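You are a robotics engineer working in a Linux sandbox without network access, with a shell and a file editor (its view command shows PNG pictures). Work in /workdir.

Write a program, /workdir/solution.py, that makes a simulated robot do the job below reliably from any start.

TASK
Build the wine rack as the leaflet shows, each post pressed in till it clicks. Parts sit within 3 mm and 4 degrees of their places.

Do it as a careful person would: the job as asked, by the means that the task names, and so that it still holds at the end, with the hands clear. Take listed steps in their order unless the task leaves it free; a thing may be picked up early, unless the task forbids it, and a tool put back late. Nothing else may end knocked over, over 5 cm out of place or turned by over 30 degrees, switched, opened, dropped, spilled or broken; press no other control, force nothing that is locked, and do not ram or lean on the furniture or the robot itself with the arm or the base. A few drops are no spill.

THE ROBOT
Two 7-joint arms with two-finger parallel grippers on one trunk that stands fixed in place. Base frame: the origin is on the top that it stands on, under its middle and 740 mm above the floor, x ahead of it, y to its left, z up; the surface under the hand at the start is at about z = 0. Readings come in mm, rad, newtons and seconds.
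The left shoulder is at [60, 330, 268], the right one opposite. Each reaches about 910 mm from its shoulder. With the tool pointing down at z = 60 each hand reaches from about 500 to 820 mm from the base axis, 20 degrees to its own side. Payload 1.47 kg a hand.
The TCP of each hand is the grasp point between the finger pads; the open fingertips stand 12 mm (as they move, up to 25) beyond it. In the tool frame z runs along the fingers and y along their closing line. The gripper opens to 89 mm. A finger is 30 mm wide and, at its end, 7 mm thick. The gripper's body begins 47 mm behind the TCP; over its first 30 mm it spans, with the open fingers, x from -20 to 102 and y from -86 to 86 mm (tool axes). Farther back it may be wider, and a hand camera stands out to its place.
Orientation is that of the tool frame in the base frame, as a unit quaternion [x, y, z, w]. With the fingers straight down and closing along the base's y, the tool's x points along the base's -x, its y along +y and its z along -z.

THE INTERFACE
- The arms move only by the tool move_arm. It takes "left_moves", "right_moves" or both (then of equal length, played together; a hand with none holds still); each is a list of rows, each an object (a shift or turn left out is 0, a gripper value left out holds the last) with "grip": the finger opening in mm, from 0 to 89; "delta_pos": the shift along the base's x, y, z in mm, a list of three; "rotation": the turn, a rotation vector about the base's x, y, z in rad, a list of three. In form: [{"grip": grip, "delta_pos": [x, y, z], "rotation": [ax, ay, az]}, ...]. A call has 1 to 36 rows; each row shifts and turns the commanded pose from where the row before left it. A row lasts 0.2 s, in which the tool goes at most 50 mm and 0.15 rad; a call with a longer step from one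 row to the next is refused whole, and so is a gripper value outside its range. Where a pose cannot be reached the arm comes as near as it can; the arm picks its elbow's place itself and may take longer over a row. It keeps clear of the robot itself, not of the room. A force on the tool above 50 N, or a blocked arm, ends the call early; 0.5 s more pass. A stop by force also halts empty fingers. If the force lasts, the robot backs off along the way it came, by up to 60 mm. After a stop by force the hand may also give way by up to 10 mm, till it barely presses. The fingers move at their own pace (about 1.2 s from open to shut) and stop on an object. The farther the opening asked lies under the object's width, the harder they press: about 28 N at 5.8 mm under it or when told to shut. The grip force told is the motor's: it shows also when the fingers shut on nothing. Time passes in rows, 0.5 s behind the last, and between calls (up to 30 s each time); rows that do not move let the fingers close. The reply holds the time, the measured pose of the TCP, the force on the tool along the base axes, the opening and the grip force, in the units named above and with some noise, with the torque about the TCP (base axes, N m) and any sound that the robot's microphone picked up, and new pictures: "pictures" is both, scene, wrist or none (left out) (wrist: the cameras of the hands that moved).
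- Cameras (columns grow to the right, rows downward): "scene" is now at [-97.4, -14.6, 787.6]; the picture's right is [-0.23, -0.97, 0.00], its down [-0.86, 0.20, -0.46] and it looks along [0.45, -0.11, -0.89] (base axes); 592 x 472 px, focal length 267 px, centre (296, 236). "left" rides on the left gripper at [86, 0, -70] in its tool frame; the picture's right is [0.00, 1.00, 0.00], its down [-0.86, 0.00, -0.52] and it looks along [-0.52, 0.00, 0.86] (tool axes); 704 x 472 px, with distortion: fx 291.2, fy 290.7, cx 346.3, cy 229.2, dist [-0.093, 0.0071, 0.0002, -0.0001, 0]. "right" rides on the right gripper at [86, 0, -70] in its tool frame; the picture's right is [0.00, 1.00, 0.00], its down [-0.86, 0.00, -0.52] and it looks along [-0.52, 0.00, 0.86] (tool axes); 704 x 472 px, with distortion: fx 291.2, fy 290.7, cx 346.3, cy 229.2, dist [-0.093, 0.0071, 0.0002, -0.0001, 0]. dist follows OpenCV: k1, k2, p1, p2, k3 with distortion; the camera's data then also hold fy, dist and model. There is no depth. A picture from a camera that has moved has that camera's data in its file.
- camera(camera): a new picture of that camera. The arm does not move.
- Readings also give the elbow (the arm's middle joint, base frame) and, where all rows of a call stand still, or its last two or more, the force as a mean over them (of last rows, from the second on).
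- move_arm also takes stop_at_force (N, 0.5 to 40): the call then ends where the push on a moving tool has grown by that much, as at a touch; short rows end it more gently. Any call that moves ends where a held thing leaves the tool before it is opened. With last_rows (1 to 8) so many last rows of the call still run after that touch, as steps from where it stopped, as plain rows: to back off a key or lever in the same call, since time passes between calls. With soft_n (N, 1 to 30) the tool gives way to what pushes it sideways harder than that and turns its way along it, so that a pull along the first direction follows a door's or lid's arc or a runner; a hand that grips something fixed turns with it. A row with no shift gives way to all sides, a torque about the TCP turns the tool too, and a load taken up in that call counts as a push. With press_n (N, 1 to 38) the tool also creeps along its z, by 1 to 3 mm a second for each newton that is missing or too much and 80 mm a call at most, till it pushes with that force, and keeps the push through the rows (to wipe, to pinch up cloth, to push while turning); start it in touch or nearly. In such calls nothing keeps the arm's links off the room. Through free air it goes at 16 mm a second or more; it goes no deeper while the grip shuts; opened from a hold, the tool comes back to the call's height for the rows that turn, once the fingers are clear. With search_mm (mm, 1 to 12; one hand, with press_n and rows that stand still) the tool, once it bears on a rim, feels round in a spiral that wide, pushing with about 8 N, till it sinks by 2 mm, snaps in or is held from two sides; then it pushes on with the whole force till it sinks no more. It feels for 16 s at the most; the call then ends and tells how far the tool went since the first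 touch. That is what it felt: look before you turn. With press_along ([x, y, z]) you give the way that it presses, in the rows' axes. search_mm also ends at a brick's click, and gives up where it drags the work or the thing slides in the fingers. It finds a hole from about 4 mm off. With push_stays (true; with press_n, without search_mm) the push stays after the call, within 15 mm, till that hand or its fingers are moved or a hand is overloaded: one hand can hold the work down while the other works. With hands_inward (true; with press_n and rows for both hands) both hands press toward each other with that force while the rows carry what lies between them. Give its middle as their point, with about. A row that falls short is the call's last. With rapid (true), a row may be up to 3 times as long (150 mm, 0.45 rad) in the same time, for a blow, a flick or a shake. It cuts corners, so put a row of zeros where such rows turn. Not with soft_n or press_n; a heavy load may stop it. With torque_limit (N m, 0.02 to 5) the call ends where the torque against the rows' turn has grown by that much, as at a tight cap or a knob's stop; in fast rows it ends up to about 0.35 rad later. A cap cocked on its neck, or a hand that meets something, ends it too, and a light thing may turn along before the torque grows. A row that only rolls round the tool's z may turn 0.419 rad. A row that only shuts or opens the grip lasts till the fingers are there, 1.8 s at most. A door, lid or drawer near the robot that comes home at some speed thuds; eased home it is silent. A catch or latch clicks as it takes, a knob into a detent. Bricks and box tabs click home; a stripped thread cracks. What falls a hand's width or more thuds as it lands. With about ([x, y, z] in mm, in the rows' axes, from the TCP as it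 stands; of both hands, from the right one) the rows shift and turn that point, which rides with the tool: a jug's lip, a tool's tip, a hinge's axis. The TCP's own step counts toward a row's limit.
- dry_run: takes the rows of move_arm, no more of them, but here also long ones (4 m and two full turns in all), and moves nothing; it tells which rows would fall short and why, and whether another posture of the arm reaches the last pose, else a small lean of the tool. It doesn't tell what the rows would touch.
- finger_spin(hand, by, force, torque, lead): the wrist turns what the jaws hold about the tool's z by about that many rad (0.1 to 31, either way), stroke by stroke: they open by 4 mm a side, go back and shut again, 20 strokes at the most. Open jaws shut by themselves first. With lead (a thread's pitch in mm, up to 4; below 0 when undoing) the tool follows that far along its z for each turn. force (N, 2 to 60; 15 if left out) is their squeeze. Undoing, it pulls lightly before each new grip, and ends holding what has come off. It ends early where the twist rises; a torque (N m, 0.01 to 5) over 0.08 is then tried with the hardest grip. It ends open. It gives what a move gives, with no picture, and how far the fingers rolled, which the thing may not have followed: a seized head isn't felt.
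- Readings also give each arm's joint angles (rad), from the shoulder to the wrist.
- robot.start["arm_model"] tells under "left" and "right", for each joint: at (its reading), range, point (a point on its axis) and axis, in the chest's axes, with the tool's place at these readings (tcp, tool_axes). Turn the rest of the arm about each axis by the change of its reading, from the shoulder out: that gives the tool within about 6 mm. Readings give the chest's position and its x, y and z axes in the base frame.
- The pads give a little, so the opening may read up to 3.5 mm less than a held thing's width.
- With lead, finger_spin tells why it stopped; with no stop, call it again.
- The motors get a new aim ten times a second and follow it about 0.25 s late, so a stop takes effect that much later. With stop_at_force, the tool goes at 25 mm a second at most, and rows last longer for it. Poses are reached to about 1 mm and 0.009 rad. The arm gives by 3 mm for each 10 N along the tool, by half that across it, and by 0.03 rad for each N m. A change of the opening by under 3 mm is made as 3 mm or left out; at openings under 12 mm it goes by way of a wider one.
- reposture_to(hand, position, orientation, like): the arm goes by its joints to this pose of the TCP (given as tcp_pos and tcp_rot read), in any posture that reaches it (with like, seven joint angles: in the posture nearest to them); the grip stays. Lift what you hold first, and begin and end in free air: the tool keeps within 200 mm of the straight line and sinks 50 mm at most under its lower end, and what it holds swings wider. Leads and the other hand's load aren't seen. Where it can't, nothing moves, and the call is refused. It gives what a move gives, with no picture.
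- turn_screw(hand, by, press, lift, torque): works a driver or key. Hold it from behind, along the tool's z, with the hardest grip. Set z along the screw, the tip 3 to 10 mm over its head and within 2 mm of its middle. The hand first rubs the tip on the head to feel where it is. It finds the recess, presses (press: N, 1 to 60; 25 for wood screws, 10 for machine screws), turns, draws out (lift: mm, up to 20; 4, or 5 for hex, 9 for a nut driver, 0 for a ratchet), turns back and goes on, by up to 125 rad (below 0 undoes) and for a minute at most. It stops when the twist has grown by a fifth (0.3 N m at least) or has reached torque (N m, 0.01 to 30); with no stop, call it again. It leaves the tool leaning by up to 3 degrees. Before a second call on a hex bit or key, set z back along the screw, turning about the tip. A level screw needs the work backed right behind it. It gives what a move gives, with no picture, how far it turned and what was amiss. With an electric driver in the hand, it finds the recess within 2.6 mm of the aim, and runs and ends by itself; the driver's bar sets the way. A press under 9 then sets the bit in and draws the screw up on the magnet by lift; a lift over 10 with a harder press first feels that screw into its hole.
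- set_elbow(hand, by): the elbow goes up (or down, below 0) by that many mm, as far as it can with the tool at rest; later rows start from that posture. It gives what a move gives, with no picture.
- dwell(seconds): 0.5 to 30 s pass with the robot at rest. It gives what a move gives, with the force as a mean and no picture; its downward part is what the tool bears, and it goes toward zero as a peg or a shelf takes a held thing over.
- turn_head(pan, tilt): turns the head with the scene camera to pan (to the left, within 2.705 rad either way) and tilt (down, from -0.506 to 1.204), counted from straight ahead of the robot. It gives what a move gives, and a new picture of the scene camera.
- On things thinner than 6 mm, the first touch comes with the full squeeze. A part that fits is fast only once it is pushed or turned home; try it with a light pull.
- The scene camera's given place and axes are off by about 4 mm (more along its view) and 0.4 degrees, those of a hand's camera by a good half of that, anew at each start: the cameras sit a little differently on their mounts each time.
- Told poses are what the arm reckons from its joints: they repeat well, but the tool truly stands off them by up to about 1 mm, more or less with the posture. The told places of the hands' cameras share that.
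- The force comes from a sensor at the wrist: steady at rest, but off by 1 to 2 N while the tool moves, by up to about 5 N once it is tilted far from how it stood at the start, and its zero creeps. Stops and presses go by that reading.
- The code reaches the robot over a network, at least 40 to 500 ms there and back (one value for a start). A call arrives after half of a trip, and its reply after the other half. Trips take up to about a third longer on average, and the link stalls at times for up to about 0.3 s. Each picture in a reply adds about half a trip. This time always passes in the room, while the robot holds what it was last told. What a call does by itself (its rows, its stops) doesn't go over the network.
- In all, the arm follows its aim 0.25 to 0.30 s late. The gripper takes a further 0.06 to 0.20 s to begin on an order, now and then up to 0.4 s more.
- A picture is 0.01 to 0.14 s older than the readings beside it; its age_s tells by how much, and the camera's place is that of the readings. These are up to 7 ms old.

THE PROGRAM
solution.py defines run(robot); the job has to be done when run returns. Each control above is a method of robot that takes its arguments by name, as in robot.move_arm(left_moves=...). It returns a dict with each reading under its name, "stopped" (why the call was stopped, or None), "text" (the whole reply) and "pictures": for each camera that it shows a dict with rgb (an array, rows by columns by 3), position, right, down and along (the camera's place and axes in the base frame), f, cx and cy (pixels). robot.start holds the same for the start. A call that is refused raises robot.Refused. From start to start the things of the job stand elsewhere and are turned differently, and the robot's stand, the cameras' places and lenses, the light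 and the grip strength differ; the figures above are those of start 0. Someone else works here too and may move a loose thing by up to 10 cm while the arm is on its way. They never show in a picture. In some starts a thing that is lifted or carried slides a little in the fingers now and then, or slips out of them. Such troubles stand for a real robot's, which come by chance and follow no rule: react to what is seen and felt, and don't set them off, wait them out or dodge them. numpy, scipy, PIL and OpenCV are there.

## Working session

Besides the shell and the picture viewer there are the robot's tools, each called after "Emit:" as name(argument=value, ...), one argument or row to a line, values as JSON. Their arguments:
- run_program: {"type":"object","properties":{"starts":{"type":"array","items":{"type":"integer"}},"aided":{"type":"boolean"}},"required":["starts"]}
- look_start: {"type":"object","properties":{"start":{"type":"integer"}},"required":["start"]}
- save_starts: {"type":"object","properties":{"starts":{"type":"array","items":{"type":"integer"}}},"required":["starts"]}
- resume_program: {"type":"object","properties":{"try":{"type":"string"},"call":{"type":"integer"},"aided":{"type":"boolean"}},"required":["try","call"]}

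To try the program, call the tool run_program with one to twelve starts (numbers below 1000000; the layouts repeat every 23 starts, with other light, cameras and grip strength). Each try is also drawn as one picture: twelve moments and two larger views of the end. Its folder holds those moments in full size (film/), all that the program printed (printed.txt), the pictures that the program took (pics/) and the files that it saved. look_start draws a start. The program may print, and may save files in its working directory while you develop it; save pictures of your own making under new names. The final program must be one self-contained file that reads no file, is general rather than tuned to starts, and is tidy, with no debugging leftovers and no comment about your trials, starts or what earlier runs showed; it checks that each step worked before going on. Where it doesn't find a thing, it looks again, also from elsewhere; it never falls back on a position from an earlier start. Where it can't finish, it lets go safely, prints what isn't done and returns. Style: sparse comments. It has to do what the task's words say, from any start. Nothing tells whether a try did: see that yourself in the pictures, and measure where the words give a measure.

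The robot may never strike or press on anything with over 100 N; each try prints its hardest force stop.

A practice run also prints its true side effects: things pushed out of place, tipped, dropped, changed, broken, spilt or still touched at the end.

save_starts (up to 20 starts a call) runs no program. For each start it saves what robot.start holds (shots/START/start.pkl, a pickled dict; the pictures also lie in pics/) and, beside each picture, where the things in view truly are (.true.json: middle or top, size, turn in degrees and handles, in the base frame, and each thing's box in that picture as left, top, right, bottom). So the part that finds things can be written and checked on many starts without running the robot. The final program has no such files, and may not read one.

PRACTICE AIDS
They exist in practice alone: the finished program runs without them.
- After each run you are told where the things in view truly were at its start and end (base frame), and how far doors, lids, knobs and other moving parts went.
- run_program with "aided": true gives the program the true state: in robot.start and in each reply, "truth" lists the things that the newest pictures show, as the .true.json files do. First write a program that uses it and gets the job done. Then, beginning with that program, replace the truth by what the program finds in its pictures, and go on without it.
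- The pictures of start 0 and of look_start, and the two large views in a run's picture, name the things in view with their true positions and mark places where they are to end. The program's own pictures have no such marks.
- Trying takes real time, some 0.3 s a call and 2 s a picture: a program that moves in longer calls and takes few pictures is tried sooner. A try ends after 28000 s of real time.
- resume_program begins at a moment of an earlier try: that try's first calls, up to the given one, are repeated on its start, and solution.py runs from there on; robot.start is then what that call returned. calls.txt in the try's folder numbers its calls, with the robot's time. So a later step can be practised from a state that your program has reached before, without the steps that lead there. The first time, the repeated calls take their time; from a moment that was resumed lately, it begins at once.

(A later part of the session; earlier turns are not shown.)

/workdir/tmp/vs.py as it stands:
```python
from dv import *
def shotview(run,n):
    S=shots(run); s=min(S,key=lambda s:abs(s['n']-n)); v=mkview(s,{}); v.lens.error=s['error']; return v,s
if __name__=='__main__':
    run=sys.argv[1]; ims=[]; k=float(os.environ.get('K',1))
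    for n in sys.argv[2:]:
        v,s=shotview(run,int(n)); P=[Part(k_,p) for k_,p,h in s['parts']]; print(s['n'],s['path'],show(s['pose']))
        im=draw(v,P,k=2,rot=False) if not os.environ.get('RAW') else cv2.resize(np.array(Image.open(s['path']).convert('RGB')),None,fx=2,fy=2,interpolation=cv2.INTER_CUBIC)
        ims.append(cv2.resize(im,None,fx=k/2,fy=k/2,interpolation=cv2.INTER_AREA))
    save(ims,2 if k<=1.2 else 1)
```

Emit:
run_program(
  starts=[156,157,158,159,160,161,162,163,164,165,166,173],
)

```text
start 156: the program ran to its end; ended at 812 s after 547 calls; force stops 0; side effects: none; picture: runs/031_start156/film.png
truly, at the start (base frame, mm): wine rack base middle [299.0, -133.0, 18.0], turned -178.0 degrees; neck rail middle [561.0, 232.0, 18.0], turned 68.0 degrees; bottle rail middle [289.0, -310.0, 18.0], turned 177.0 degrees; neck rail middle [306.0, 156.0, 18.0], turned -9.0 degrees; bottle rail middle [355.0, -373.0, 18.0], turned -178.0 degrees; neck rail middle [212.0, 74.0, 18.0], turned 9.0 degrees; bottle rail middle [144.0, -460.0, 18.0], turned -173.0 degrees; top bar middle [552.0, 28.0, 16.0], turned -54.0 degrees; top bar middle [229.0, -654.0, 16.0], turned 116.0 degrees; rack post middle [245.0, 235.0, 51.0], turned -90.0 degrees; rack post middle [310.0, 235.0, 51.0], turned -90.0 degrees; rack post middle [245.0, -515.0, 51.0], turned -90.0 degrees; rack post middle [310.0, -515.0, 51.0], turned -90.0 degrees; rack post middle [375.0, 235.0, 51.0], turned -90.0 degrees; rack post middle [440.0, 235.0, 51.0], turned -90.0 degrees; rack post middle [375.0, -515.0, 51.0], turned -90.0 degrees
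truly, at the end (base frame, mm): wine rack base middle [300.0, -133.0, 18.0], turned -178.0 degrees; neck rail middle [303.0, -198.0, 40.0], turned 2.0 degrees; bottle rail middle [297.0, -67.0, 142.0], turned -178.0 degrees; neck rail middle [303.0, -198.0, 142.0], turned 2.0 degrees; bottle rail middle [297.0, -68.0, 40.0], turned -178.0 degrees; neck rail middle [304.0, -198.0, 244.0], turned -178.0 degrees; bottle rail middle [298.0, -67.0, 244.0], turned 3.0 degrees; top bar middle [191.0, -137.0, 264.0], turned -177.0 degrees; top bar middle [410.0, -128.0, 264.0], turned -177.0 degrees; rack post middle [187.0, -72.0, 91.0], turned -63.0 degrees; rack post middle [193.0, -203.0, 91.0], turned 176.0 degrees; rack post middle [193.0, -202.0, 193.0], turned -3.0 degrees; rack post middle [407.0, -63.0, 193.0], turned -19.0 degrees; rack post middle [413.0, -193.0, 91.0], turned -118.0 degrees; rack post middle [407.0, -63.0, 91.0], turned -118.0 degrees; rack post middle [413.0, -194.0, 193.0], turned -32.0 degrees
The wine rack is built.

start 157: the program ran to its end; ended at 686 s after 434 calls; force stops 0; side effects: none; picture: runs/031_start157/film.png
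truly, at the start (base frame, mm): wine rack base middle [309.0, 63.0, 18.0], turned 174.0 degrees; neck rail middle [511.0, 229.0, 18.0], turned -1.0 degrees; bottle rail middle [301.0, -96.0, 18.0], turned 12.0 degrees; neck rail middle [194.0, 231.0, 18.0], turned -2.0 degrees; bottle rail middle [199.0, -195.0, 18.0], turned 0.0 degrees; neck rail middle [400.0, 338.0, 18.0], turned 21.0 degrees; bottle rail middle [295.0, -242.0, 18.0], turned 0.0 degrees; top bar middle [293.0, 495.0, 20.0], turned -90.0 degrees; top bar middle [280.0, -458.0, 18.0], turned 147.0 degrees; rack post middle [195.0, 435.0, 51.0], turned -90.0 degrees; rack post middle [260.0, 435.0, 51.0], turned -90.0 degrees; rack post middle [195.0, -315.0, 51.0], turned -90.0 degrees; rack post middle [260.0, -315.0, 51.0], turned -90.0 degrees; rack post middle [325.0, 435.0, 51.0], turned -90.0 degrees; rack post middle [390.0, 435.0, 51.0], turned -90.0 degrees; rack post middle [325.0, -315.0, 51.0], turned -90.0 degrees
truly, at the end (base frame, mm): wine rack base middle [308.0, 61.0, 18.0], turned 173.0 degrees; neck rail middle [315.0, 126.0, 142.0], turned -7.0 degrees; bottle rail middle [300.0, -3.0, 40.0], turned -7.0 degrees; neck rail middle [315.0, 126.0, 40.0], turned -7.0 degrees; bottle rail middle [299.0, -3.0, 142.0], turned -7.0 degrees; neck rail middle [316.0, 126.0, 244.0], turned -7.0 degrees; bottle rail middle [299.0, -3.0, 244.0], turned -7.0 degrees; top bar middle [198.0, 74.0, 264.0], turned 173.0 degrees; top bar middle [417.0, 49.0, 264.0], turned 173.0 degrees; rack post middle [190.0, 10.0, 193.0], turned 178.0 degrees; rack post middle [206.0, 139.0, 193.0], turned -126.0 degrees; rack post middle [409.0, -16.0, 193.0], turned -81.0 degrees; rack post middle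 [206.0, 139.0, 91.0], turned -24.0 degrees; rack post middle [191.0, 10.0, 91.0], turned 173.0 degrees; rack post middle [424.0, 113.0, 193.0], turned -152.0 degrees; rack post middle [409.0, -16.0, 91.0], turned -27.0 degrees
The wine rack is built.

start 158: the program ran to its end; ended at 733 s after 477 calls; force stops 0; side effects: none; picture: runs/031_start158/film.png
truly, at the start (base frame, mm): wine rack base middle [293.0, -19.0, 18.0], turned -38.0 degrees; neck rail middle [532.0, 110.0, 18.0], turned 92.0 degrees; bottle rail middle [360.0, -222.0, 18.0], turned 0.0 degrees; neck rail middle [232.0, 224.0, 18.0], turned -1.0 degrees; bottle rail middle [334.0, -275.0, 18.0], turned 6.0 degrees; neck rail middle [374.0, 279.0, 18.0], turned 0.0 degrees; bottle rail middle [292.0, -340.0, 18.0], turned 5.0 degrees; top bar middle [343.0, 395.0, 20.0], turned -90.0 degrees; top bar middle [278.0, -578.0, 16.0], turned 76.0 degrees; rack post middle [245.0, 335.0, 51.0], turned -90.0 degrees; rack post middle [310.0, 335.0, 51.0], turned -90.0 degrees; rack post middle [245.0, -415.0, 51.0], turned -90.0 degrees; rack post middle [310.0, -415.0, 51.0], turned -90.0 degrees; rack post middle [375.0, 335.0, 51.0], turned -90.0 degrees; rack post middle [440.0, 335.0, 51.0], turned -90.0 degrees; rack post middle [375.0, -415.0, 51.0], turned -90.0 degrees
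truly, at the end (base frame, mm): wine rack base middle [294.0, -18.0, 18.0], turned -38.0 degrees; neck rail middle [334.0, 32.0, 142.0], turned 142.0 degrees; bottle rail middle [254.0, -70.0, 40.0], turned -38.0 degrees; neck rail middle [334.0, 32.0, 40.0], turned -38.0 degrees; bottle rail middle [254.0, -70.0, 142.0], turned -38.0 degrees; neck rail middle [335.0, 32.0, 244.0], turned -38.0 degrees; bottle rail middle [254.0, -70.0, 244.0], turned 142.0 degrees; top bar middle [208.0, 50.0, 264.0], turned 141.0 degrees; top bar middle [381.0, -86.0, 264.0], turned 141.0 degrees; rack post middle [168.0, -1.0, 91.0], turned -153.0 degrees; rack post middle [248.0, 100.0, 91.0], turned -144.0 degrees; rack post middle [168.0, -2.0, 193.0], turned 31.0 degrees; rack post middle [248.0, 100.0, 193.0], turned -46.0 degrees; rack post middle [421.0, -36.0, 91.0], turned -132.0 degrees; rack post middle [340.0, -138.0, 91.0], turned -132.0 degrees; rack post middle [340.0, -138.0, 193.0], turned -47.0 degrees
The wine rack is built.

start 159: the program ran to its end; ended at 613 s after 439 calls; force stops 0; side effects: none; picture: runs/031_start159/film.png
truly, at the start (base frame, mm): wine rack base middle [390.0, -133.0, 18.0], turned 66.0 degrees; neck rail middle [350.0, 55.0, 18.0], turned 0.0 degrees; bottle rail middle [515.0, -453.0, 18.0], turned 94.0 degrees; neck rail middle [126.0, 64.0, 18.0], turned 80.0 degrees; bottle rail middle [285.0, -415.0, 18.0], turned -15.0 degrees; neck rail middle [358.0, 171.0, 18.0], turned 1.0 degrees; bottle rail middle [327.0, -660.0, 18.0], turned 9.0 degrees; top bar middle [368.0, 110.0, 16.0], turned 77.0 degrees; top bar middle [343.0, -575.0, 20.0], turned -90.0 degrees; rack post middle [245.0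, 235.0, 51.0], turned -90.0 degrees; rack post middle [310.0, 235.0, 51.0], turned -90.0 degrees; rack post middle [245.0, -515.0, 51.0], turned -90.0 degrees; rack post middle [310.0, -515.0, 51.0], turned -90.0 degrees; rack post middle [375.0, 235.0, 51.0], turned -90.0 degrees; rack post middle [440.0, 235.0, 51.0], turned -90.0 degrees; rack post middle [375.0, -515.0, 51.0], turned -90.0 degrees
truly, at the end (base frame, mm): wine rack base middle [390.0, -133.0, 18.0], turned 66.0 degrees; neck rail middle [450.0, -158.0, 40.0], turned -114.0 degrees; bottle rail middle [331.0, -106.0, 40.0], turned -114.0 degrees; neck rail middle [450.0, -158.0, 142.0], turned 66.0 degrees; bottle rail middle [331.0, -106.0, 142.0], turned 66.0 degrees; neck rail middle [450.0, -158.0, 244.0], turned -114.0 degrees; bottle rail middle [331.0, -105.0, 244.0], turned 66.0 degrees; top bar middle [329.0, -226.0, 264.0], turned 66.0 degrees; top bar middle [434.0, -31.0, 264.0], turned 66.0 degrees; rack post middle [406.0, -259.0, 91.0], turned -162.0 degrees; rack post middle [375.0, -5.0, 91.0], turned -117.0 degrees; rack post middle [375.0, -5.0, 193.0], turned 8.0 degrees; rack post middle [494.0, -57.0, 193.0], turned -17.0 degrees; rack post middle [287.0, -207.0, 91.0], turned -149.0 degrees; rack post middle [287.0, -207.0, 193.0], turned -32.0 degrees; leaflet middle [654.0, -440.0, 133.0], turned -90.0 degrees
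The wine rack is built.

start 160: the program ran to its end; ended at 659 s after 440 calls; force stops 0; side effects: none; picture: runs/031_start160/film.png
truly, at the start (base frame, mm): wine rack base middle [246.0, 50.0, 18.0], turned -139.0 degrees; neck rail middle [178.0, 351.0, 18.0], turned -94.0 degrees; bottle rail middle [444.0, 52.0, 18.0], turned 86.0 degrees; neck rail middle [467.0, 256.0, 18.0], turned 0.0 degrees; bottle rail middle [351.0, -150.0, 18.0], turned -1.0 degrees; neck rail middle [560.0, 491.0, 18.0], turned -113.0 degrees; bottle rail middle [317.0, -214.0, 18.0], turned -1.0 degrees; top bar middle [227.0, 633.0, 16.0], turned 112.0 degrees; top bar middle [493.0, -319.0, 16.0], turned -9.0 degrees; rack post middle [245.0, 485.0, 51.0], turned -90.0 degrees; rack post middle [310.0, 485.0, 51.0], turned -90.0 degrees; rack post middle [245.0, -265.0, 51.0], turned -90.0 degrees; rack post middle [310.0, -265.0, 51.0], turned -90.0 degrees; rack post middle [375.0, 485.0, 51.0], turned -90.0 degrees; rack post middle [440.0, 485.0, 51.0], turned -90.0 degrees; rack post middle [375.0, -265.0, 51.0], turned -90.0 degrees
truly, at the end (base frame, mm): wine rack base middle [246.0, 50.0, 18.0], turned -139.0 degrees; neck rail middle [290.0, 1.0, 142.0], turned -138.0 degrees; bottle rail middle [203.0, 98.0, 40.0], turned 42.0 degrees; neck rail middle [290.0, 1.0, 40.0], turned 41.0 degrees; bottle rail middle [203.0, 98.0, 142.0], turned 42.0 degrees; neck rail middle [290.0, 1.0, 244.0], turned -138.0 degrees; bottle rail middle [203.0, 98.0, 244.0], turned 42.0 degrees; top bar middle [164.0, -23.0, 264.0], turned -138.0 degrees; top bar middle [328.0, 123.0, 264.0], turned 42.0 degrees; rack post middle [286.0, 171.0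, 91.0], turned -171.0 degrees; rack post middle [207.0, -72.0, 193.0], turned 169.0 degrees; rack post middle [372.0, 74.0, 91.0], turned 8.0 degrees; rack post middle [121.0, 25.0, 91.0], turned -105.0 degrees; rack post middle [121.0, 25.0, 193.0], turned 166.0 degrees; rack post middle [372.0, 74.0, 193.0], turned -146.0 degrees; rack post middle [207.0, -72.0, 91.0], turned -108.0 degrees
The wine rack is built.

start 161: the program ran to its end; ended at 726 s after 486 calls; force stops 0; side effects: none; picture: runs/031_start161/film.png
truly, at the start (base frame, mm): wine rack base middle [338.0, -184.0, 18.0], turned 58.0 degrees; neck rail middle [314.0, 33.0, 18.0], turned -2.0 degrees; bottle rail middle [301.0, -393.0, 18.0], turned -1.0 degrees; neck rail middle [92.0, 71.0, 18.0], turned -97.0 degrees; bottle rail middle [182.0, -448.0, 18.0], turned 4.0 degrees; neck rail middle [495.0, 118.0, 18.0], turned -3.0 degrees; bottle rail middle [328.0, -506.0, 18.0], turned 3.0 degrees; top bar middle [279.0, 330.0, 11.0], turned -41.0 degrees; top bar middle [294.0, -710.0, 16.0], turned 132.0 degrees; rack post middle [195.0, 185.0, 51.0], turned -90.0 degrees; rack post middle [260.0, 185.0, 51.0], turned -90.0 degrees; rack post middle [195.0, -565.0, 51.0], turned -90.0 degrees; rack post middle [260.0, -565.0, 51.0], turned -90.0 degrees; rack post middle [325.0, 185.0, 51.0], turned -90.0 degrees; rack post middle [390.0, 185.0, 51.0], turned -90.0 degrees; rack post middle [325.0, -565.0, 51.0], turned -90.0 degrees
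truly, at the end (base frame, mm): wine rack base middle [338.0, -184.0, 18.0], turned 58.0 degrees; neck rail middle [393.0, -218.0, 40.0], turned -122.0 degrees; bottle rail middle [283.0, -149.0, 40.0], turned 58.0 degrees; neck rail middle [393.0, -218.0, 142.0], turned -123.0 degrees; bottle rail middle [283.0, -149.0, 142.0], turned 58.0 degrees; neck rail middle [392.0, -218.0, 244.0], turned -122.0 degrees; bottle rail middle [282.0, -149.0, 244.0], turned 58.0 degrees; top bar middle [396.0, -91.0, 264.0], turned 57.0 degrees; top bar middle [279.0, -276.0, 264.0], turned -122.0 degrees; rack post middle [452.0, -125.0, 193.0], turned -168.0 degrees; rack post middle [341.0, -56.0, 193.0], turned -97.0 degrees; rack post middle [224.0, -242.0, 193.0], turned -5.0 degrees; rack post middle [334.0, -311.0, 193.0], turned -45.0 degrees; rack post middle [452.0, -125.0, 91.0], turned -119.0 degrees; rack post middle [224.0, -242.0, 91.0], turned -114.0 degrees; rack post middle [342.0, -56.0, 91.0], turned -50.0 degrees
The wine rack is built.

start 162: the program ran to its end; ended at 832 s after 472 calls; force stops 0; side effects: none; picture: runs/031_start162/film.png
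truly, at the start (base frame, mm): wine rack base middle [234.0, 81.0, 18.0], turned 93.0 degrees; neck rail middle [414.0, 74.0, 18.0], turned -115.0 degrees; bottle rail middle [242.0, -114.0, 18.0], turned 179.0 degrees; neck rail middle [356.0, 272.0, 18.0], turned -8.0 degrees; bottle rail middle [273.0, -181.0, 18.0], turned -1.0 degrees; neck rail middle [302.0, 379.0, 18.0], turned 3.0 degrees; bottle rail middle [329.0, -254.0, 18.0], turned 5.0 degrees; top bar middle [261.0, 521.0, 19.0], turned -58.0 degrees; top bar middle [370.0, -478.0, 16.0], turned 52.0 degrees; rack post middle [245.0, 435.0, 51.0], turned -90.0 degrees; rack post middle [310.0, 435.0, 51.0], turned -90.0 degrees; rack post middle [245.0, -315.0, 51.0], turned -90.0 degrees; rack post middle [310.0, -315.0, 51.0], turned -90.0 degrees; rack post middle [375.0, 435.0, 51.0], turned -90.0 degrees; rack post middle [440.0, 435.0, 51.0], turned -90.0 degrees; rack post middle [375.0, -315.0, 51.0], turned -90.0 degrees
truly, at the end (base frame, mm): wine rack base middle [234.0, 82.0, 18.0], turned 92.0 degrees; neck rail middle [298.0, 84.0, 40.0], turned -88.0 degrees; bottle rail middle [169.0, 79.0, 40.0], turned 93.0 degrees; neck rail middle [298.0, 84.0, 142.0], turned -88.0 degrees; bottle rail middle [168.0, 79.0, 142.0], turned 93.0 degrees; neck rail middle [298.0, 84.0, 244.0], turned -87.0 degrees; bottle rail middle [168.0, 79.0, 244.0], turned 93.0 degrees; top bar middle [238.0, -28.0, 264.0], turned -88.0 degrees; top bar middle [228.0, 192.0, 264.0], turned -88.0 degrees; rack post middle [173.0, -31.0, 193.0], turned 144.0 degrees; rack post middle [294.0, 194.0, 91.0], turned -137.0 degrees; rack post middle [164.0, 189.0, 91.0], turned -165.0 degrees; rack post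 middle [173.0, -31.0, 91.0], turned 174.0 degrees; rack post middle [163.0, 189.0, 193.0], turned -30.0 degrees; rack post middle [293.0, 194.0, 193.0], turned -29.0 degrees
The wine rack is built.

start 163: the program ran to its end; ended at 747 s after 482 calls; force stops 0; side effects: none; picture: runs/031_start163/film.png
truly, at the start (base frame, mm): wine rack base middle [238.0, -95.0, 18.0], turned -26.0 degrees; neck rail middle [595.0, -12.0, 18.0], turned 34.0 degrees; bottle rail middle [349.0, -280.0, 18.0], turned -8.0 degrees; neck rail middle [319.0, 180.0, 18.0], turned 155.0 degrees; bottle rail middle [349.0, -356.0, 18.0], turned -1.0 degrees; neck rail middle [365.0, 440.0, 18.0], turned 9.0 degrees; bottle rail middle [301.0, -409.0, 18.0], turned -2.0 degrees; top bar middle [546.0, 265.0, 16.0], turned 114.0 degrees; top bar middle [430.0, -624.0, 16.0], turned 115.0 degrees; rack post middle [245.0, 285.0, 51.0], turned -90.0 degrees; rack post middle [310.0, 285.0, 51.0], turned -90.0 degrees; rack post middle [245.0, -465.0, 51.0], turned -90.0 degrees; rack post middle [310.0, -465.0, 51.0], turned -90.0 degrees; rack post middle [375.0, 285.0, 51.0], turned -90.0 degrees; rack post middle [440.0, 285.0, 51.0], turned -90.0 degrees; rack post middle [375.0, -465.0, 51.0], turned -90.0 degrees
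truly, at the end (base frame, mm): wine rack base middle [238.0, -96.0, 18.0], turned -26.0 degrees; neck rail middle [266.0, -36.0, 142.0], turned -26.0 degrees; bottle rail middle [210.0, -154.0, 40.0], turned -26.0 degrees; neck rail middle [266.0, -37.0, 40.0], turned 154.0 degrees; bottle rail middle [210.0, -154.0, 142.0], turned -26.0 degrees; neck rail middle [267.0, -37.0, 244.0], turned -26.0 degrees; bottle rail middle [211.0, -154.0, 244.0], turned -26.0 degrees; top bar middle [337.0, -143.0, 264.0], turned -25.0 degrees; top bar middle [139.0, -47.0, 264.0], turned 154.0 degrees; rack post middle [167.0, 12.0, 193.0], turned -95.0 degrees; rack post middle [309.0, -202.0, 193.0], turned -161.0 degrees; rack post middle [111.0, -107.0, 91.0], turned 1.0 degrees; rack post middle [167.0, 11.0, 91.0], turned 0.0 degrees; rack post middle [111.0, -106.0, 193.0], turned -9.0 degrees; rack post middle [365.0, -85.0, 193.0], turned -171.0 degrees; rack post middle [309.0, -202.0, 91.0], turned -46.0 degrees
solution.py:1492: UserWarning: Gimbal lock detected. Setting third angle to zero since it is not possible to uniquely determine all angles.
  fit, score = identify(kind, axis, views, self.screens(), leaning=True)
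solution.py:2110: UserWarning: Gimbal lock detected. Setting third angle to zero since it is not possible to uniquely determine all angles.
  arm = self.busy_arm() or self.fetch(kind, parts, self.seat(number))
The wine rack is built.

start 164: the program ran to its end; ended at 850 s after 468 calls; force stops 0; side effects: none; picture: runs/031_start164/film.png
truly, at the start (base frame, mm): wine rack base middle [261.0, 117.0, 18.0], turned -10.0 degrees; neck rail middle [335.0, 274.0, 18.0], turned 0.0 degrees; bottle rail middle [373.0, -117.0, 18.0], turned -34.0 degrees; neck rail middle [384.0, 321.0, 18.0], turned -2.0 degrees; bottle rail middle [517.0, -203.0, 18.0], turned -92.0 degrees; neck rail middle [310.0, 378.0, 18.0], turned 2.0 degrees; bottle rail middle [291.0, -249.0, 18.0], turned 8.0 degrees; top bar middle [183.0, 528.0, 16.0], turned 110.0 degrees; top bar middle [429.0, -439.0, 11.0], turned 105.0 degrees; rack post middle [245.0, 435.0, 51.0], turned -90.0 degrees; rack post middle [310.0, 435.0, 51.0], turned -90.0 degrees; rack post middle [245.0, -315.0, 51.0], turned -90.0 degrees; rack post middle [310.0, -315.0, 51.0], turned -90.0 degrees; rack post middle [375.0, 435.0, 51.0], turned -90.0 degrees; rack post middle [440.0, 435.0, 51.0], turned -90.0 degrees; rack post middle [375.0, -315.0, 51.0], turned -90.0 degrees
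truly, at the end (base frame, mm): wine rack base middle [260.0, 117.0, 18.0], turned -10.0 degrees; neck rail middle [271.0, 181.0, 142.0], turned -10.0 degrees; bottle rail middle [248.0, 53.0, 40.0], turned -10.0 degrees; neck rail middle [272.0, 181.0, 40.0], turned -11.0 degrees; bottle rail middle [248.0, 53.0, 142.0], turned -10.0 degrees; neck rail middle [271.0, 181.0, 244.0], turned -10.0 degrees; bottle rail middle [247.0, 53.0, 244.0], turned -10.0 degrees; top bar middle [367.0, 97.0, 264.0], turned -10.0 degrees; top bar middle [150.0, 136.0, 264.0], turned -10.0 degrees; rack post middle [140.0, 73.0, 193.0], turned 172.0 degrees; rack post middle [164.0, 201.0, 91.0], turned -141.0 degrees; rack post middle [140.0, 73.0, 91.0], turned -95.0 degrees; rack post middle [356.0, 33.0, 193.0], turned 8.0 degrees; rack post middle [380.0, 161.0, 91.0], turned -156.0 degrees; rack post middle [356.0, 33.0, 91.0], turned 68.0 degrees; rack post middle [380.0, 161.0, 193.0], turned -45.0 degrees
The wine rack is built.

start 165: the program ran to its end; ended at 818 s after 439 calls; force stops 0; side effects: none; picture: runs/031_start165/film.png
truly, at the start (base frame, mm): wine rack base middle [338.0, 131.0, 18.0], turned -73.0 degrees; neck rail middle [290.0, 331.0, 18.0], turned 3.0 degrees; bottle rail middle [142.0, 119.0, 18.0], turned 76.0 degrees; neck rail middle [333.0, 382.0, 18.0], turned 3.0 degrees; bottle rail middle [359.0, -123.0, 18.0], turned 4.0 degrees; neck rail middle [208.0, 448.0, 18.0], turned 1.0 degrees; bottle rail middle [136.0, -151.0, 18.0], turned 95.0 degrees; top bar middle [410.0, 668.0, 16.0], turned 99.0 degrees; top bar middle [335.0, -373.0, 16.0], turned 99.0 degrees; rack post middle [245.0, 535.0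, 51.0], turned -90.0 degrees; rack post middle [310.0, 535.0, 51.0], turned -90.0 degrees; rack post middle [245.0, -215.0, 51.0], turned -90.0 degrees; rack post middle [310.0, -215.0, 51.0], turned -90.0 degrees; rack post middle [375.0, 535.0, 51.0], turned -90.0 degrees; rack post middle [440.0, 535.0, 51.0], turned -90.0 degrees; rack post middle [375.0, -215.0, 51.0], turned -90.0 degrees
truly, at the end (base frame, mm): wine rack base middle [338.0, 130.0, 18.0], turned -73.0 degrees; neck rail middle [399.0, 149.0, 142.0], turned -73.0 degrees; bottle rail middle [275.0, 111.0, 40.0], turned 107.0 degrees; neck rail middle [399.0, 149.0, 40.0], turned -73.0 degrees; bottle rail middle [275.0, 110.0, 142.0], turned 107.0 degrees; neck rail middle [399.0, 149.0, 244.0], turned -73.0 degrees; bottle rail middle [275.0, 110.0, 244.0], turned 107.0 degrees; top bar middle [369.0, 25.0, 264.0], turned -73.0 degrees; top bar middle [304.0, 234.0, 264.0], turned -73.0 degrees; rack post middle [431.0, 44.0, 193.0], turned -177.0 degrees; rack post middle [307.0, 5.0, 193.0], turned 165.0 degrees; rack post middle [243.0, 216.0, 91.0], turned -39.0 degrees; rack post middle [367.0, 255.0, 193.0], turned -111.0 degrees; rack post middle [243.0, 215.0, 193.0], turned -160.0 degrees; rack post middle [367.0, 255.0, 91.0], turned -36.0 degrees; rack post middle [307.0, 5.0, 91.0], turned -165.0 degrees
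The wine rack is built.

start 166: the program ran to its end; ended at 815 s after 566 calls; force stops 0; side effects: none; picture: runs/031_start166/film.png
truly, at the start (base frame, mm): wine rack base middle [280.0, 85.0, 18.0], turned -69.0 degrees; neck rail middle [528.0, 151.0, 18.0], turned -57.0 degrees; bottle rail middle [262.0, -107.0, 18.0], turned -1.0 degrees; neck rail middle [357.0, 580.0, 18.0], turned 158.0 degrees; bottle rail middle [237.0, -200.0, 18.0], turned -1.0 degrees; neck rail middle [601.0, 363.0, 18.0], turned 171.0 degrees; bottle rail middle [302.0, -265.0, 18.0], turned -5.0 degrees; top bar middle [343.0, 495.0, 20.0], turned -90.0 degrees; top bar middle [269.0, -436.0, 11.0], turned -60.0 degrees; rack post middle [245.0, 435.0, 51.0], turned -90.0 degrees; rack post middle [310.0, 435.0, 51.0], turned -90.0 degrees; rack post middle [245.0, -315.0, 51.0], turned -90.0 degrees; rack post middle [310.0, -315.0, 51.0], turned -90.0 degrees; rack post middle [375.0, 435.0, 51.0], turned -90.0 degrees; rack post middle [440.0, 435.0, 51.0], turned -90.0 degrees; rack post middle [375.0, -315.0, 51.0], turned -90.0 degrees
truly, at the end (base frame, mm): wine rack base middle [280.0, 85.0, 18.0], turned -69.0 degrees; neck rail middle [340.0, 108.0, 142.0], turned -68.0 degrees; bottle rail middle [220.0, 61.0, 40.0], turned 111.0 degrees; neck rail middle [340.0, 108.0, 40.0], turned -69.0 degrees; bottle rail middle [220.0, 61.0, 142.0], turned -68.0 degrees; neck rail middle [340.0, 109.0, 244.0], turned 112.0 degrees; bottle rail middle [220.0, 60.0, 244.0], turned 112.0 degrees; top bar middle [321.0, -18.0, 264.0], turned 112.0 degrees; top bar middle [239.0, 187.0, 264.0], turned 112.0 degrees; rack post middle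 [179.0, 163.0, 193.0], turned -162.0 degrees; rack post middle [260.0, -42.0, 193.0], turned -171.0 degrees; rack post middle [260.0, -41.0, 91.0], turned -174.0 degrees; rack post middle [381.0, 6.0, 91.0], turned -109.0 degrees; rack post middle [381.0, 6.0, 193.0], turned -105.0 degrees; rack post middle [179.0, 163.0, 91.0], turned -44.0 degrees
The wine rack is built.

start 173: the program ran to its end; ended at 921 s after 567 calls; force stops 0; side effects: none; picture: runs/031_start173/film.png
truly, at the start (base frame, mm): wine rack base middle [462.0, 7.0, 18.0], turned 2.0 degrees; neck rail middle [442.0, 142.0, 18.0], turned 175.0 degrees; bottle rail middle [365.0, -201.0, 18.0], turned -19.0 degrees; neck rail middle [486.0, 205.0, 18.0], turned -173.0 degrees; bottle rail middle [386.0, -329.0, 18.0], turned -8.0 degrees; neck rail middle [390.0, 275.0, 18.0], turned -178.0 degrees; bottle rail middle [176.0, -125.0, 18.0], turned 105.0 degrees; top bar middle [141.0, 54.0, 16.0], turned -68.0 degrees; rack post middle [245.0, 335.0, 51.0], turned -90.0 degrees; rack post middle [310.0, 335.0, 51.0], turned -90.0 degrees; rack post middle [245.0, -415.0, 51.0], turned -90.0 degrees; rack post middle [310.0, -415.0, 51.0], turned -90.0 degrees; rack post middle [375.0, 335.0, 51.0], turned -90.0 degrees; rack post middle [440.0, 335.0, 51.0], turned -90.0 degrees; rack post middle [375.0, -415.0, 51.0], turned -90.0 degrees; rack post middle [440.0, -415.0, 51.0], turned -90.0 degrees
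truly, at the end (base frame, mm): wine rack base middle [462.0, 7.0, 18.0], turned 2.0 degrees; neck rail middle [464.0, -58.0, 40.0], turned -178.0 degrees; bottle rail middle [460.0, 72.0, 40.0], turned 2.0 degrees; neck rail middle [464.0, -58.0, 142.0], turned -178.0 degrees; bottle rail middle [460.0, 72.0, 142.0], turned 2.0 degrees; neck rail middle [465.0, -58.0, 244.0], turned -178.0 degrees; bottle rail middle [461.0, 72.0, 244.0], turned -178.0 degrees; top bar middle [353.0, 3.0, 264.0], turned 2.0 degrees; top bar middle [573.0, 11.0, 264.0], turned 2.0 degrees; rack post middle [350.0, 69.0, 193.0], turned -70.0 degrees; rack post middle [574.0, -54.0, 91.0], turned -117.0 degrees; rack post middle [570.0, 76.0, 193.0], turned 116.0 degrees; rack post middle [574.0, -54.0, 193.0], turned 36.0 degrees; rack post middle [354.0, -62.0, 91.0], turned 170.0 degrees; rack post middle [350.0, 68.0, 91.0], turned -114.0 degrees; rack post middle [354.0, -62.0, 193.0], turned -62.0 degrees
The wine rack is built.
```

```bash
cd /workdir; ls runs/031_start159; tail -3 runs/031_start159/printed.txt | cut -c1-200; awk '/^STEP 15 /{p=1} p' runs/031_start159/trace.txt | grep -v "rep dq" | cut -c1-230 | head -90
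```

```text
calls.txt
film
film.png
pics
printed.txt
shots.pkl
solution.py
trace.txt
The wine rack is built.
STEP 15 top bar call 342
  pick right [367.02 108.65  14.61 167.4    0.3    0.95] grasp [25.  0. 20.  0. -0.  0.] 44.0 2.69
   #343 t=478/751 right 1 rows [0 0 0] 44.0  -> [328.6, -105.3, 346.1] F[-0.1, -0.4, 0.1] w43.7 
   #346 t=483/755 right 1 rows [ 0.1 -0.   0.2]   -> [342.9, 116.4, 145.1] F[-0.3, -0.5, 0.4] w43.7 
    confirm top bar [368.09 109.73  14.66 167.09   0.25   0.97] [1.07 1.07 0.05] 0.97 0.97 88.0
   #348 t=484/757 right 4 rows [  0.9  -0.1 -79.9]   -> [344.3, 116.1, 64.4] F[-0.3, -0.7, 0.3] w43.7 
    confirm top bar [352.52 122.22  14.88 166.64   0.18   0.97] [-15.57  12.49   0.22] 0.56 0.56 88.0
   #350 t=486/758 right 1 rows [-15.6  12.7   0.3]   -> [329.5, 128.8, 64.8] F[-0.4, -0.7, 0.1] w43.7 
   #351 t=486/759 right 1 rows [-0.2  0.   0. ]   -> [327.8, 129.5, 64.4] F[-0.3, -0.5, 0.3] w43.7 
   #352 t=488/760 right 4 rows [ -0.   -0.6 -30. ]  {'stop_at_force': 6} -> [328.1, 127.8, 34.5] F[-0.2, -0.6, 0.4] w43.7 
   #353 t=490/761 right 1 rows [0 0 0] 0.0  -> [328.0, 127.8, 34.7] F[-0.3, -0.5, 0.4] w22.1 
   #354 t=491/763 right 3 rows [ 0.1  0.4 20. ]   -> [328.6, 128.4, 55.0] F[-0.3, -0.6, -0.4] w22.1 
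   #355 t=493/764 right 4 rows [ 0.3  1.5 90. ]   -> [329.0, 129.8, 145.4] F[0.2, -0.2, -0.2] w22.1 
    in hand [ 0.   -0.05 -0.02 -0.15 -0.01 -0.  ] 0.43 [-18.2   -0.01  -0.63  -0.25   0.33  -0.06] 0.55 69.0
    SLID
   #359 t=499/771 right 2 rows [  0.3   0.2 -50. ]   -> [339.5, -228.7, 342.2] F[0.0, -0.3, -0.3] w22.1 
    in hand [ 0.69 -0.06 -0.06 -0.01 -0.02 -0.  ] 0.48 [-9.97 -0.08 -1.75  0.06 -1.16 -0.01] 0.67 62.0
    SLID
    rack [ 0.3  -0.86  1.64] -0.01 0.84 718.0
    bearer 13 [-0.6  -0.11 -0.01] 0.88 76.0
    bearer 14 [0.02 0.14 0.  ] 0.97 184.5
   #361 t=500/775 right 2 rows [  9.4  -5.2 -36.9]   -> [349.0, -234.4, 305.6] F[0.0, -0.4, -0.2] w22.1 
    in hand [ 0.4  -0.03 -0.01 -0.02 -0.   -0.  ] 0.7 [ 0.4  -0.03 -0.07 -0.02 -0.04 -0.  ] 0.7 62.0
    rack [ 0.28 -0.23 -0.09] -0.0 0.85 709.5
    bearer 13 [-0.13 -0.1  -0.01] 0.79 59.0
    bearer 14 [-0.01  0.05  0.  ] 0.96 174.5
   #363 t=502/777 right 1 rows [-0.2 -0.1 -6.1]   -> [349.0, -233.9, 299.7] F[-0.3, -0.5, -0.2] w22.1 
   #364 t=504/782 right 11 rows [ -0.   -0.1 -31.1]  {'stop_at_force': 12} -> [349.7, -233.7, 271.7] F[-0.6, -1.5, 5.4] w22.1 
    down [ 0.36 -0.84 10.69 -0.   -0.42  0.04] [-0.6 -1.5  5.4] [] 
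SETBACK the top bar didn't go in
   #365 t=506/785 right 4 rows [-0.1 -0.2 80. ]   -> [348.6, -233.9, 348.4] F[-0.5, -0.4, -0.1] w22.1 
STEP 15 top bar call 365
   #367 t=509/788 right 3 rows [ -0.3   0.1 -50.1]   -> [348.5, -234.0, 341.9] F[0.0, -0.4, -0.1] w22.1 
    in hand [-0.25  0.16 -0.    0.01 -0.01  0.  ] 0.29 [-8.57 -0.01 -4.47 -0.1  -9.62  0.03] 0.73 45.0
    SLID
    rack [0.45 0.39 0.39] -0.0 0.86 773.0
    bearer 13 [-0.13  0.05 -0.01] 0.92 91.0
    bearer 14 [-0.17 -0.03  0.01] 0.96 179.5
   #369 t=511/791 right 2 rows [  9.1  -3.6 -39.3]   -> [358.6, -237.8, 303.1] F[-0.4, -0.6, -0.2] w22.1 
    in hand [-0.48 -0.01 -0.    0.01  0.   -0.  ] 0.67 [-1.02 -0.17  1.57 -0.19 -2.14 -0.  ] 0.71 46.0
    rack [ 0.15 -0.27  0.2 ] -0.01 0.85 689.0
    bearer 13 [-0.14 -0.04 -0.01] 0.78 65.0
    bearer 14 [-0.03 -0.    0.01] 0.96 153.5
   #371 t=512/795 right 1 rows [ 0.3 -0.5 -5.7]   -> [358.0, -239.0, 297.1] F[-0.1, -0.2, 0.1] w22.1 
   #372 t=515/801 right 11 rows [  0.1   0.1 -31. ]  {'stop_at_force': 12} -> [358.9, -238.4, 280.3] F[-0.7, -0.4, 1.0] w22.1 ["stopped in row 11 (right hand): the force on the tool changed by as much as was asked; the commanded p
    down [ 0.55 -0.1   0.05  0.03  0.08 -0.  ] [-0.7 -0.4  1. ] [] 
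   #373 t=517/809 right 7 rows [ -3.1  -1.4 -13.1]   -> [358.6, -238.5, 279.9] F[-2.1, -1.5, 20.2] w22.1 
      bear 20 20.0 [-0.3  -0.1  -0.4   0.    0.01  0.  ] [-2.1 -1.5 20.2] []
   #374 t=518/812 right 2 rows [-0.9 -0.4 -3.8]   -> [358.0, -238.4, 277.4] F[0.5, -0.4, 22.0] w22.1 
      bear 26 25.8 [-0.9  0.  -2.9  0.   0.   0. ] [ 0.5 -0.4 22. ] []
   #375 t=519/815 right 2 rows [ 3.2  1.8 13.9]   -> [357.7, -238.4, 277.4] F[-0.2, -0.4, 1.3] w22.1 
    pressed [-1.06  0.39  2.7  -0.1  -0.29  0.05] [-0.2 -0.4  1.3] [] 
   #376 t=520/818 right 1 rows [0 0 0] 44.0  -> [357.7, -238.4, 277.3] F[-0.3, -0.4, 0.5] w43.7 
   #377 t=522/818 right 3 rows [-0.2 -0.1 89.9]   -> [357.5, -239.0, 367.0] F[-0.1, -0.5, 0.1] w43.7 
    rack [ 0.37  0.67 -0.47] 0.11 0.86 814.5
    sits [-1.01  0.15  1.72 -0.61 -0.37 -0.06] 0.79 0.77 83.0
   #380 t=525/822 right 1 rows [0 0 0] 0.0  -> [406.6, -258.6, 414.3] F[-0.6, -0.9, 0.5] w0.0 
   #381 t=527/823 right 4 rows [  0.    0.1 -91.9]   -> [406.5, -259.4, 322.2] F[0.2, -0.5, 0.4] w0.0 
   #382 t=529/828 right 10 rows [ -0.    0.1 -27.9]  {'stop_at_force': 4} -> [406.4, -259.1, 304.1] F[-0.4, -0.6, 0.9] w0.0 ["stopped in row 9 (right hand): the force on the tool changed by as much as was asked; the commanded pose
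    thumb [-0.07  0.03  0.52 -0.1   0.08  0.13] [-0.4 -0.6  0.9] []
   #383 t=531/836 right 7 rows [ -2.9  -0.5 -13.1]   -> [406.3, -259.1, 303.9] F[0.0, -0.4, 20.6] w0.0 
      bear 20 20.0 [-0.1   0.   -0.2  -0.    0.01 -0.  ] [ 0.  -0.4 20.6] []
   #384 t=532/840 right 2 rows [ 2.8  0.5 12.9]   -> [406.5, -258.9, 304.1] F[0.0, -0.8, 1.2] w0.0 
   #385 t=534/842 right 3 rows [ 0.1 -0.1 70.6]   -> [406.2, -259.0, 374.2] F[-0.2, -0.7, 0.3] w0.0 
   #386 t=535/843 right 1 rows [0 0 0] 44.0  -> [406.4, -259.2, 374.3] F[0.0, -0.7, 0.3] w43.7 
   #388 t=538/846 right 1 rows [0 0 0] 0.0  -> [287.9, -206.3, 414.6] F[-0.5, -0.8, 0.4] w0.0 
   #389 t=540/847 right 4 rows [  0.3  -0.  -92.1]   -> [288.5, -205.7, 322.1] F[-0.3, -0.4, 0.5] w0.0 
   #390 t=541/847 right 1 rows [-0.2 -0.1  0.1]   -> [288.5, -205.8, 322.4] F[-0.2, -0.4, 0.5] w0.0 
   #391 t=543/851 right 10 rows [ -0.2  -0.1 -28. ]  {'stop_at_force': 4} -> [288.5, -205.9, 304.0] F[-0.1, -0.7, 0.8] w0.0 ["stopped in row 9 (right hand): the force on the tool changed by as much as was asked; the commanded pose
    thumb [ 0.82 -0.24  0.6   0.04  0.1  -0.  ] [-0.1 -0.7  0.8] []
   #392 t=545/859 right 6 rows [ -2.2  -1.2 -11.7]   -> [288.1, -206.1, 303.8] F[-0.2, -1.2, 20.6] w0.0 
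      bear 20 20.0 [-0.4 -0.2 -0.2 -0.   0.  -0. ] [-0.2 -1.2 20.6] []
   #393 t=546/863 right 2 rows [ 1.8  1.  11.5]   -> [287.4, -206.2, 304.0] F[-0.2, -1.0, 1.2] w0.0 
   #394 t=548/866 right 3 rows [-0.  -0.1 70.7]   -> [287.0, -206.4, 374.1] F[0.0, -0.7, 0.5] w0.0 
   #395 t=549/867 right 1 rows [0 0 0] 44.0  -> [287.0, -206.4, 374.3] F[0.0, -0.6, 0.6] w44.5 
STEP 16 top bar call 395
  pick right [ 340.69 -572.49   18.25   -0.12   -0.12    1.78] grasp [ 0.  0. 29.  0. -0.  0.] 44.0 1.88
   #396 t=550/868 right 1 rows [0 0 0] 44.0  -> [287.0, -206.4, 374.3] F[0.0, -0.7, 0.5] w44.5 
   #399 t=555/871 right 1 rows [ 0.1  0.1 -0.1]   -> [340.5, -576.8, 157.5] F[-0.2, -0.6, 0.4] w44.5 
    confirm top bar [ 341.96 -572.71   18.24    0.04   -0.24    1.79] [ 1.27 -0.22 -0.01] 0.97 0.97 83.0
   #401 t=556/873 right 4 rows [  1.3   2.5 -88.8]   -> [342.5, -574.3, 68.0] F[0.0, -0.6, 0.4] w44.5 
    confirm top bar [ 342.04 -573.38   18.25    0.06    0.18    1.8 ] [ 0.07 -0.67  0.01] 0.91 0.91 88.0
   #403 t=558/875 right 3 rows [  0.2  -0.  -21.2]  {'stop_at_force': 6} -> [342.4, -574.3, 47.4] F[-0.1, -0.4, 0.6] w44.5 
   #404 t=559/877 right 1 rows [0 0 0] 0.0  -> [342.6, -574.4, 47.5] F[-0.2, -1.3, 1.2] w22.1 
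   #405 t=561/879 right 3 rows [-0.  -0.6 20. ]   -> [342.0, -575.2, 67.3] F[-0.3, -0.5, 0.1] w22.1 
   #406 t=562/880 right 4 rows [ 0.  -2.8 89.9]   -> [342.0, -577.6, 157.3] F[0.0, -0.7, -0.1] w22.1 
    in hand [ 0.75 -0.27 -0.1  -0.13 -0.   -0.01] 0.82 [ 0.75 -0.32 -1.3  -0.18  0.15 -0.06] 0.95 70.0
    SLID
   #410 t=568/888 right 3 rows [ -0.   -0.3 -50. ]   -> [434.5, -30.3, 352.2] F[-0.1, -0.8, 0.1] w22.1 
    in hand [ 0.04  0.04 -0.01  0.02 -0.    0.  ] 0.92 [ 0.04  0.04 -0.02  0.03 -0.01  0.  ] 0.92 70.0
```

```bash
cd /workdir/tmp && K=0.75 python vs.py 031_start159 347 349 356 362 370 378
```

```text
347 /workdir/runs/031_start159/pics/386_right.png [342.9  116.4  145.1  -12.74  -0.2  179.22]
349 /workdir/runs/031_start159/pics/388_right.png [344.3  116.1   64.4  -12.86  -0.22 179.1 ]
356 /workdir/runs/031_start159/pics/396_right.png [329.   129.8  145.4  -13.44  -0.26 178.76]
362 /workdir/runs/031_start159/pics/402_right.png [ 349.   -234.4   305.6   -24.37   -1.06  179.99]
370 /workdir/runs/031_start159/pics/410_right.png [ 358.6  -237.8   303.1   -24.35  -10.69  179.96]
378 /workdir/runs/031_start159/pics/419_right.png [ 357.5  -239.    367.    -24.23  -10.3  -179.9 ]
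```

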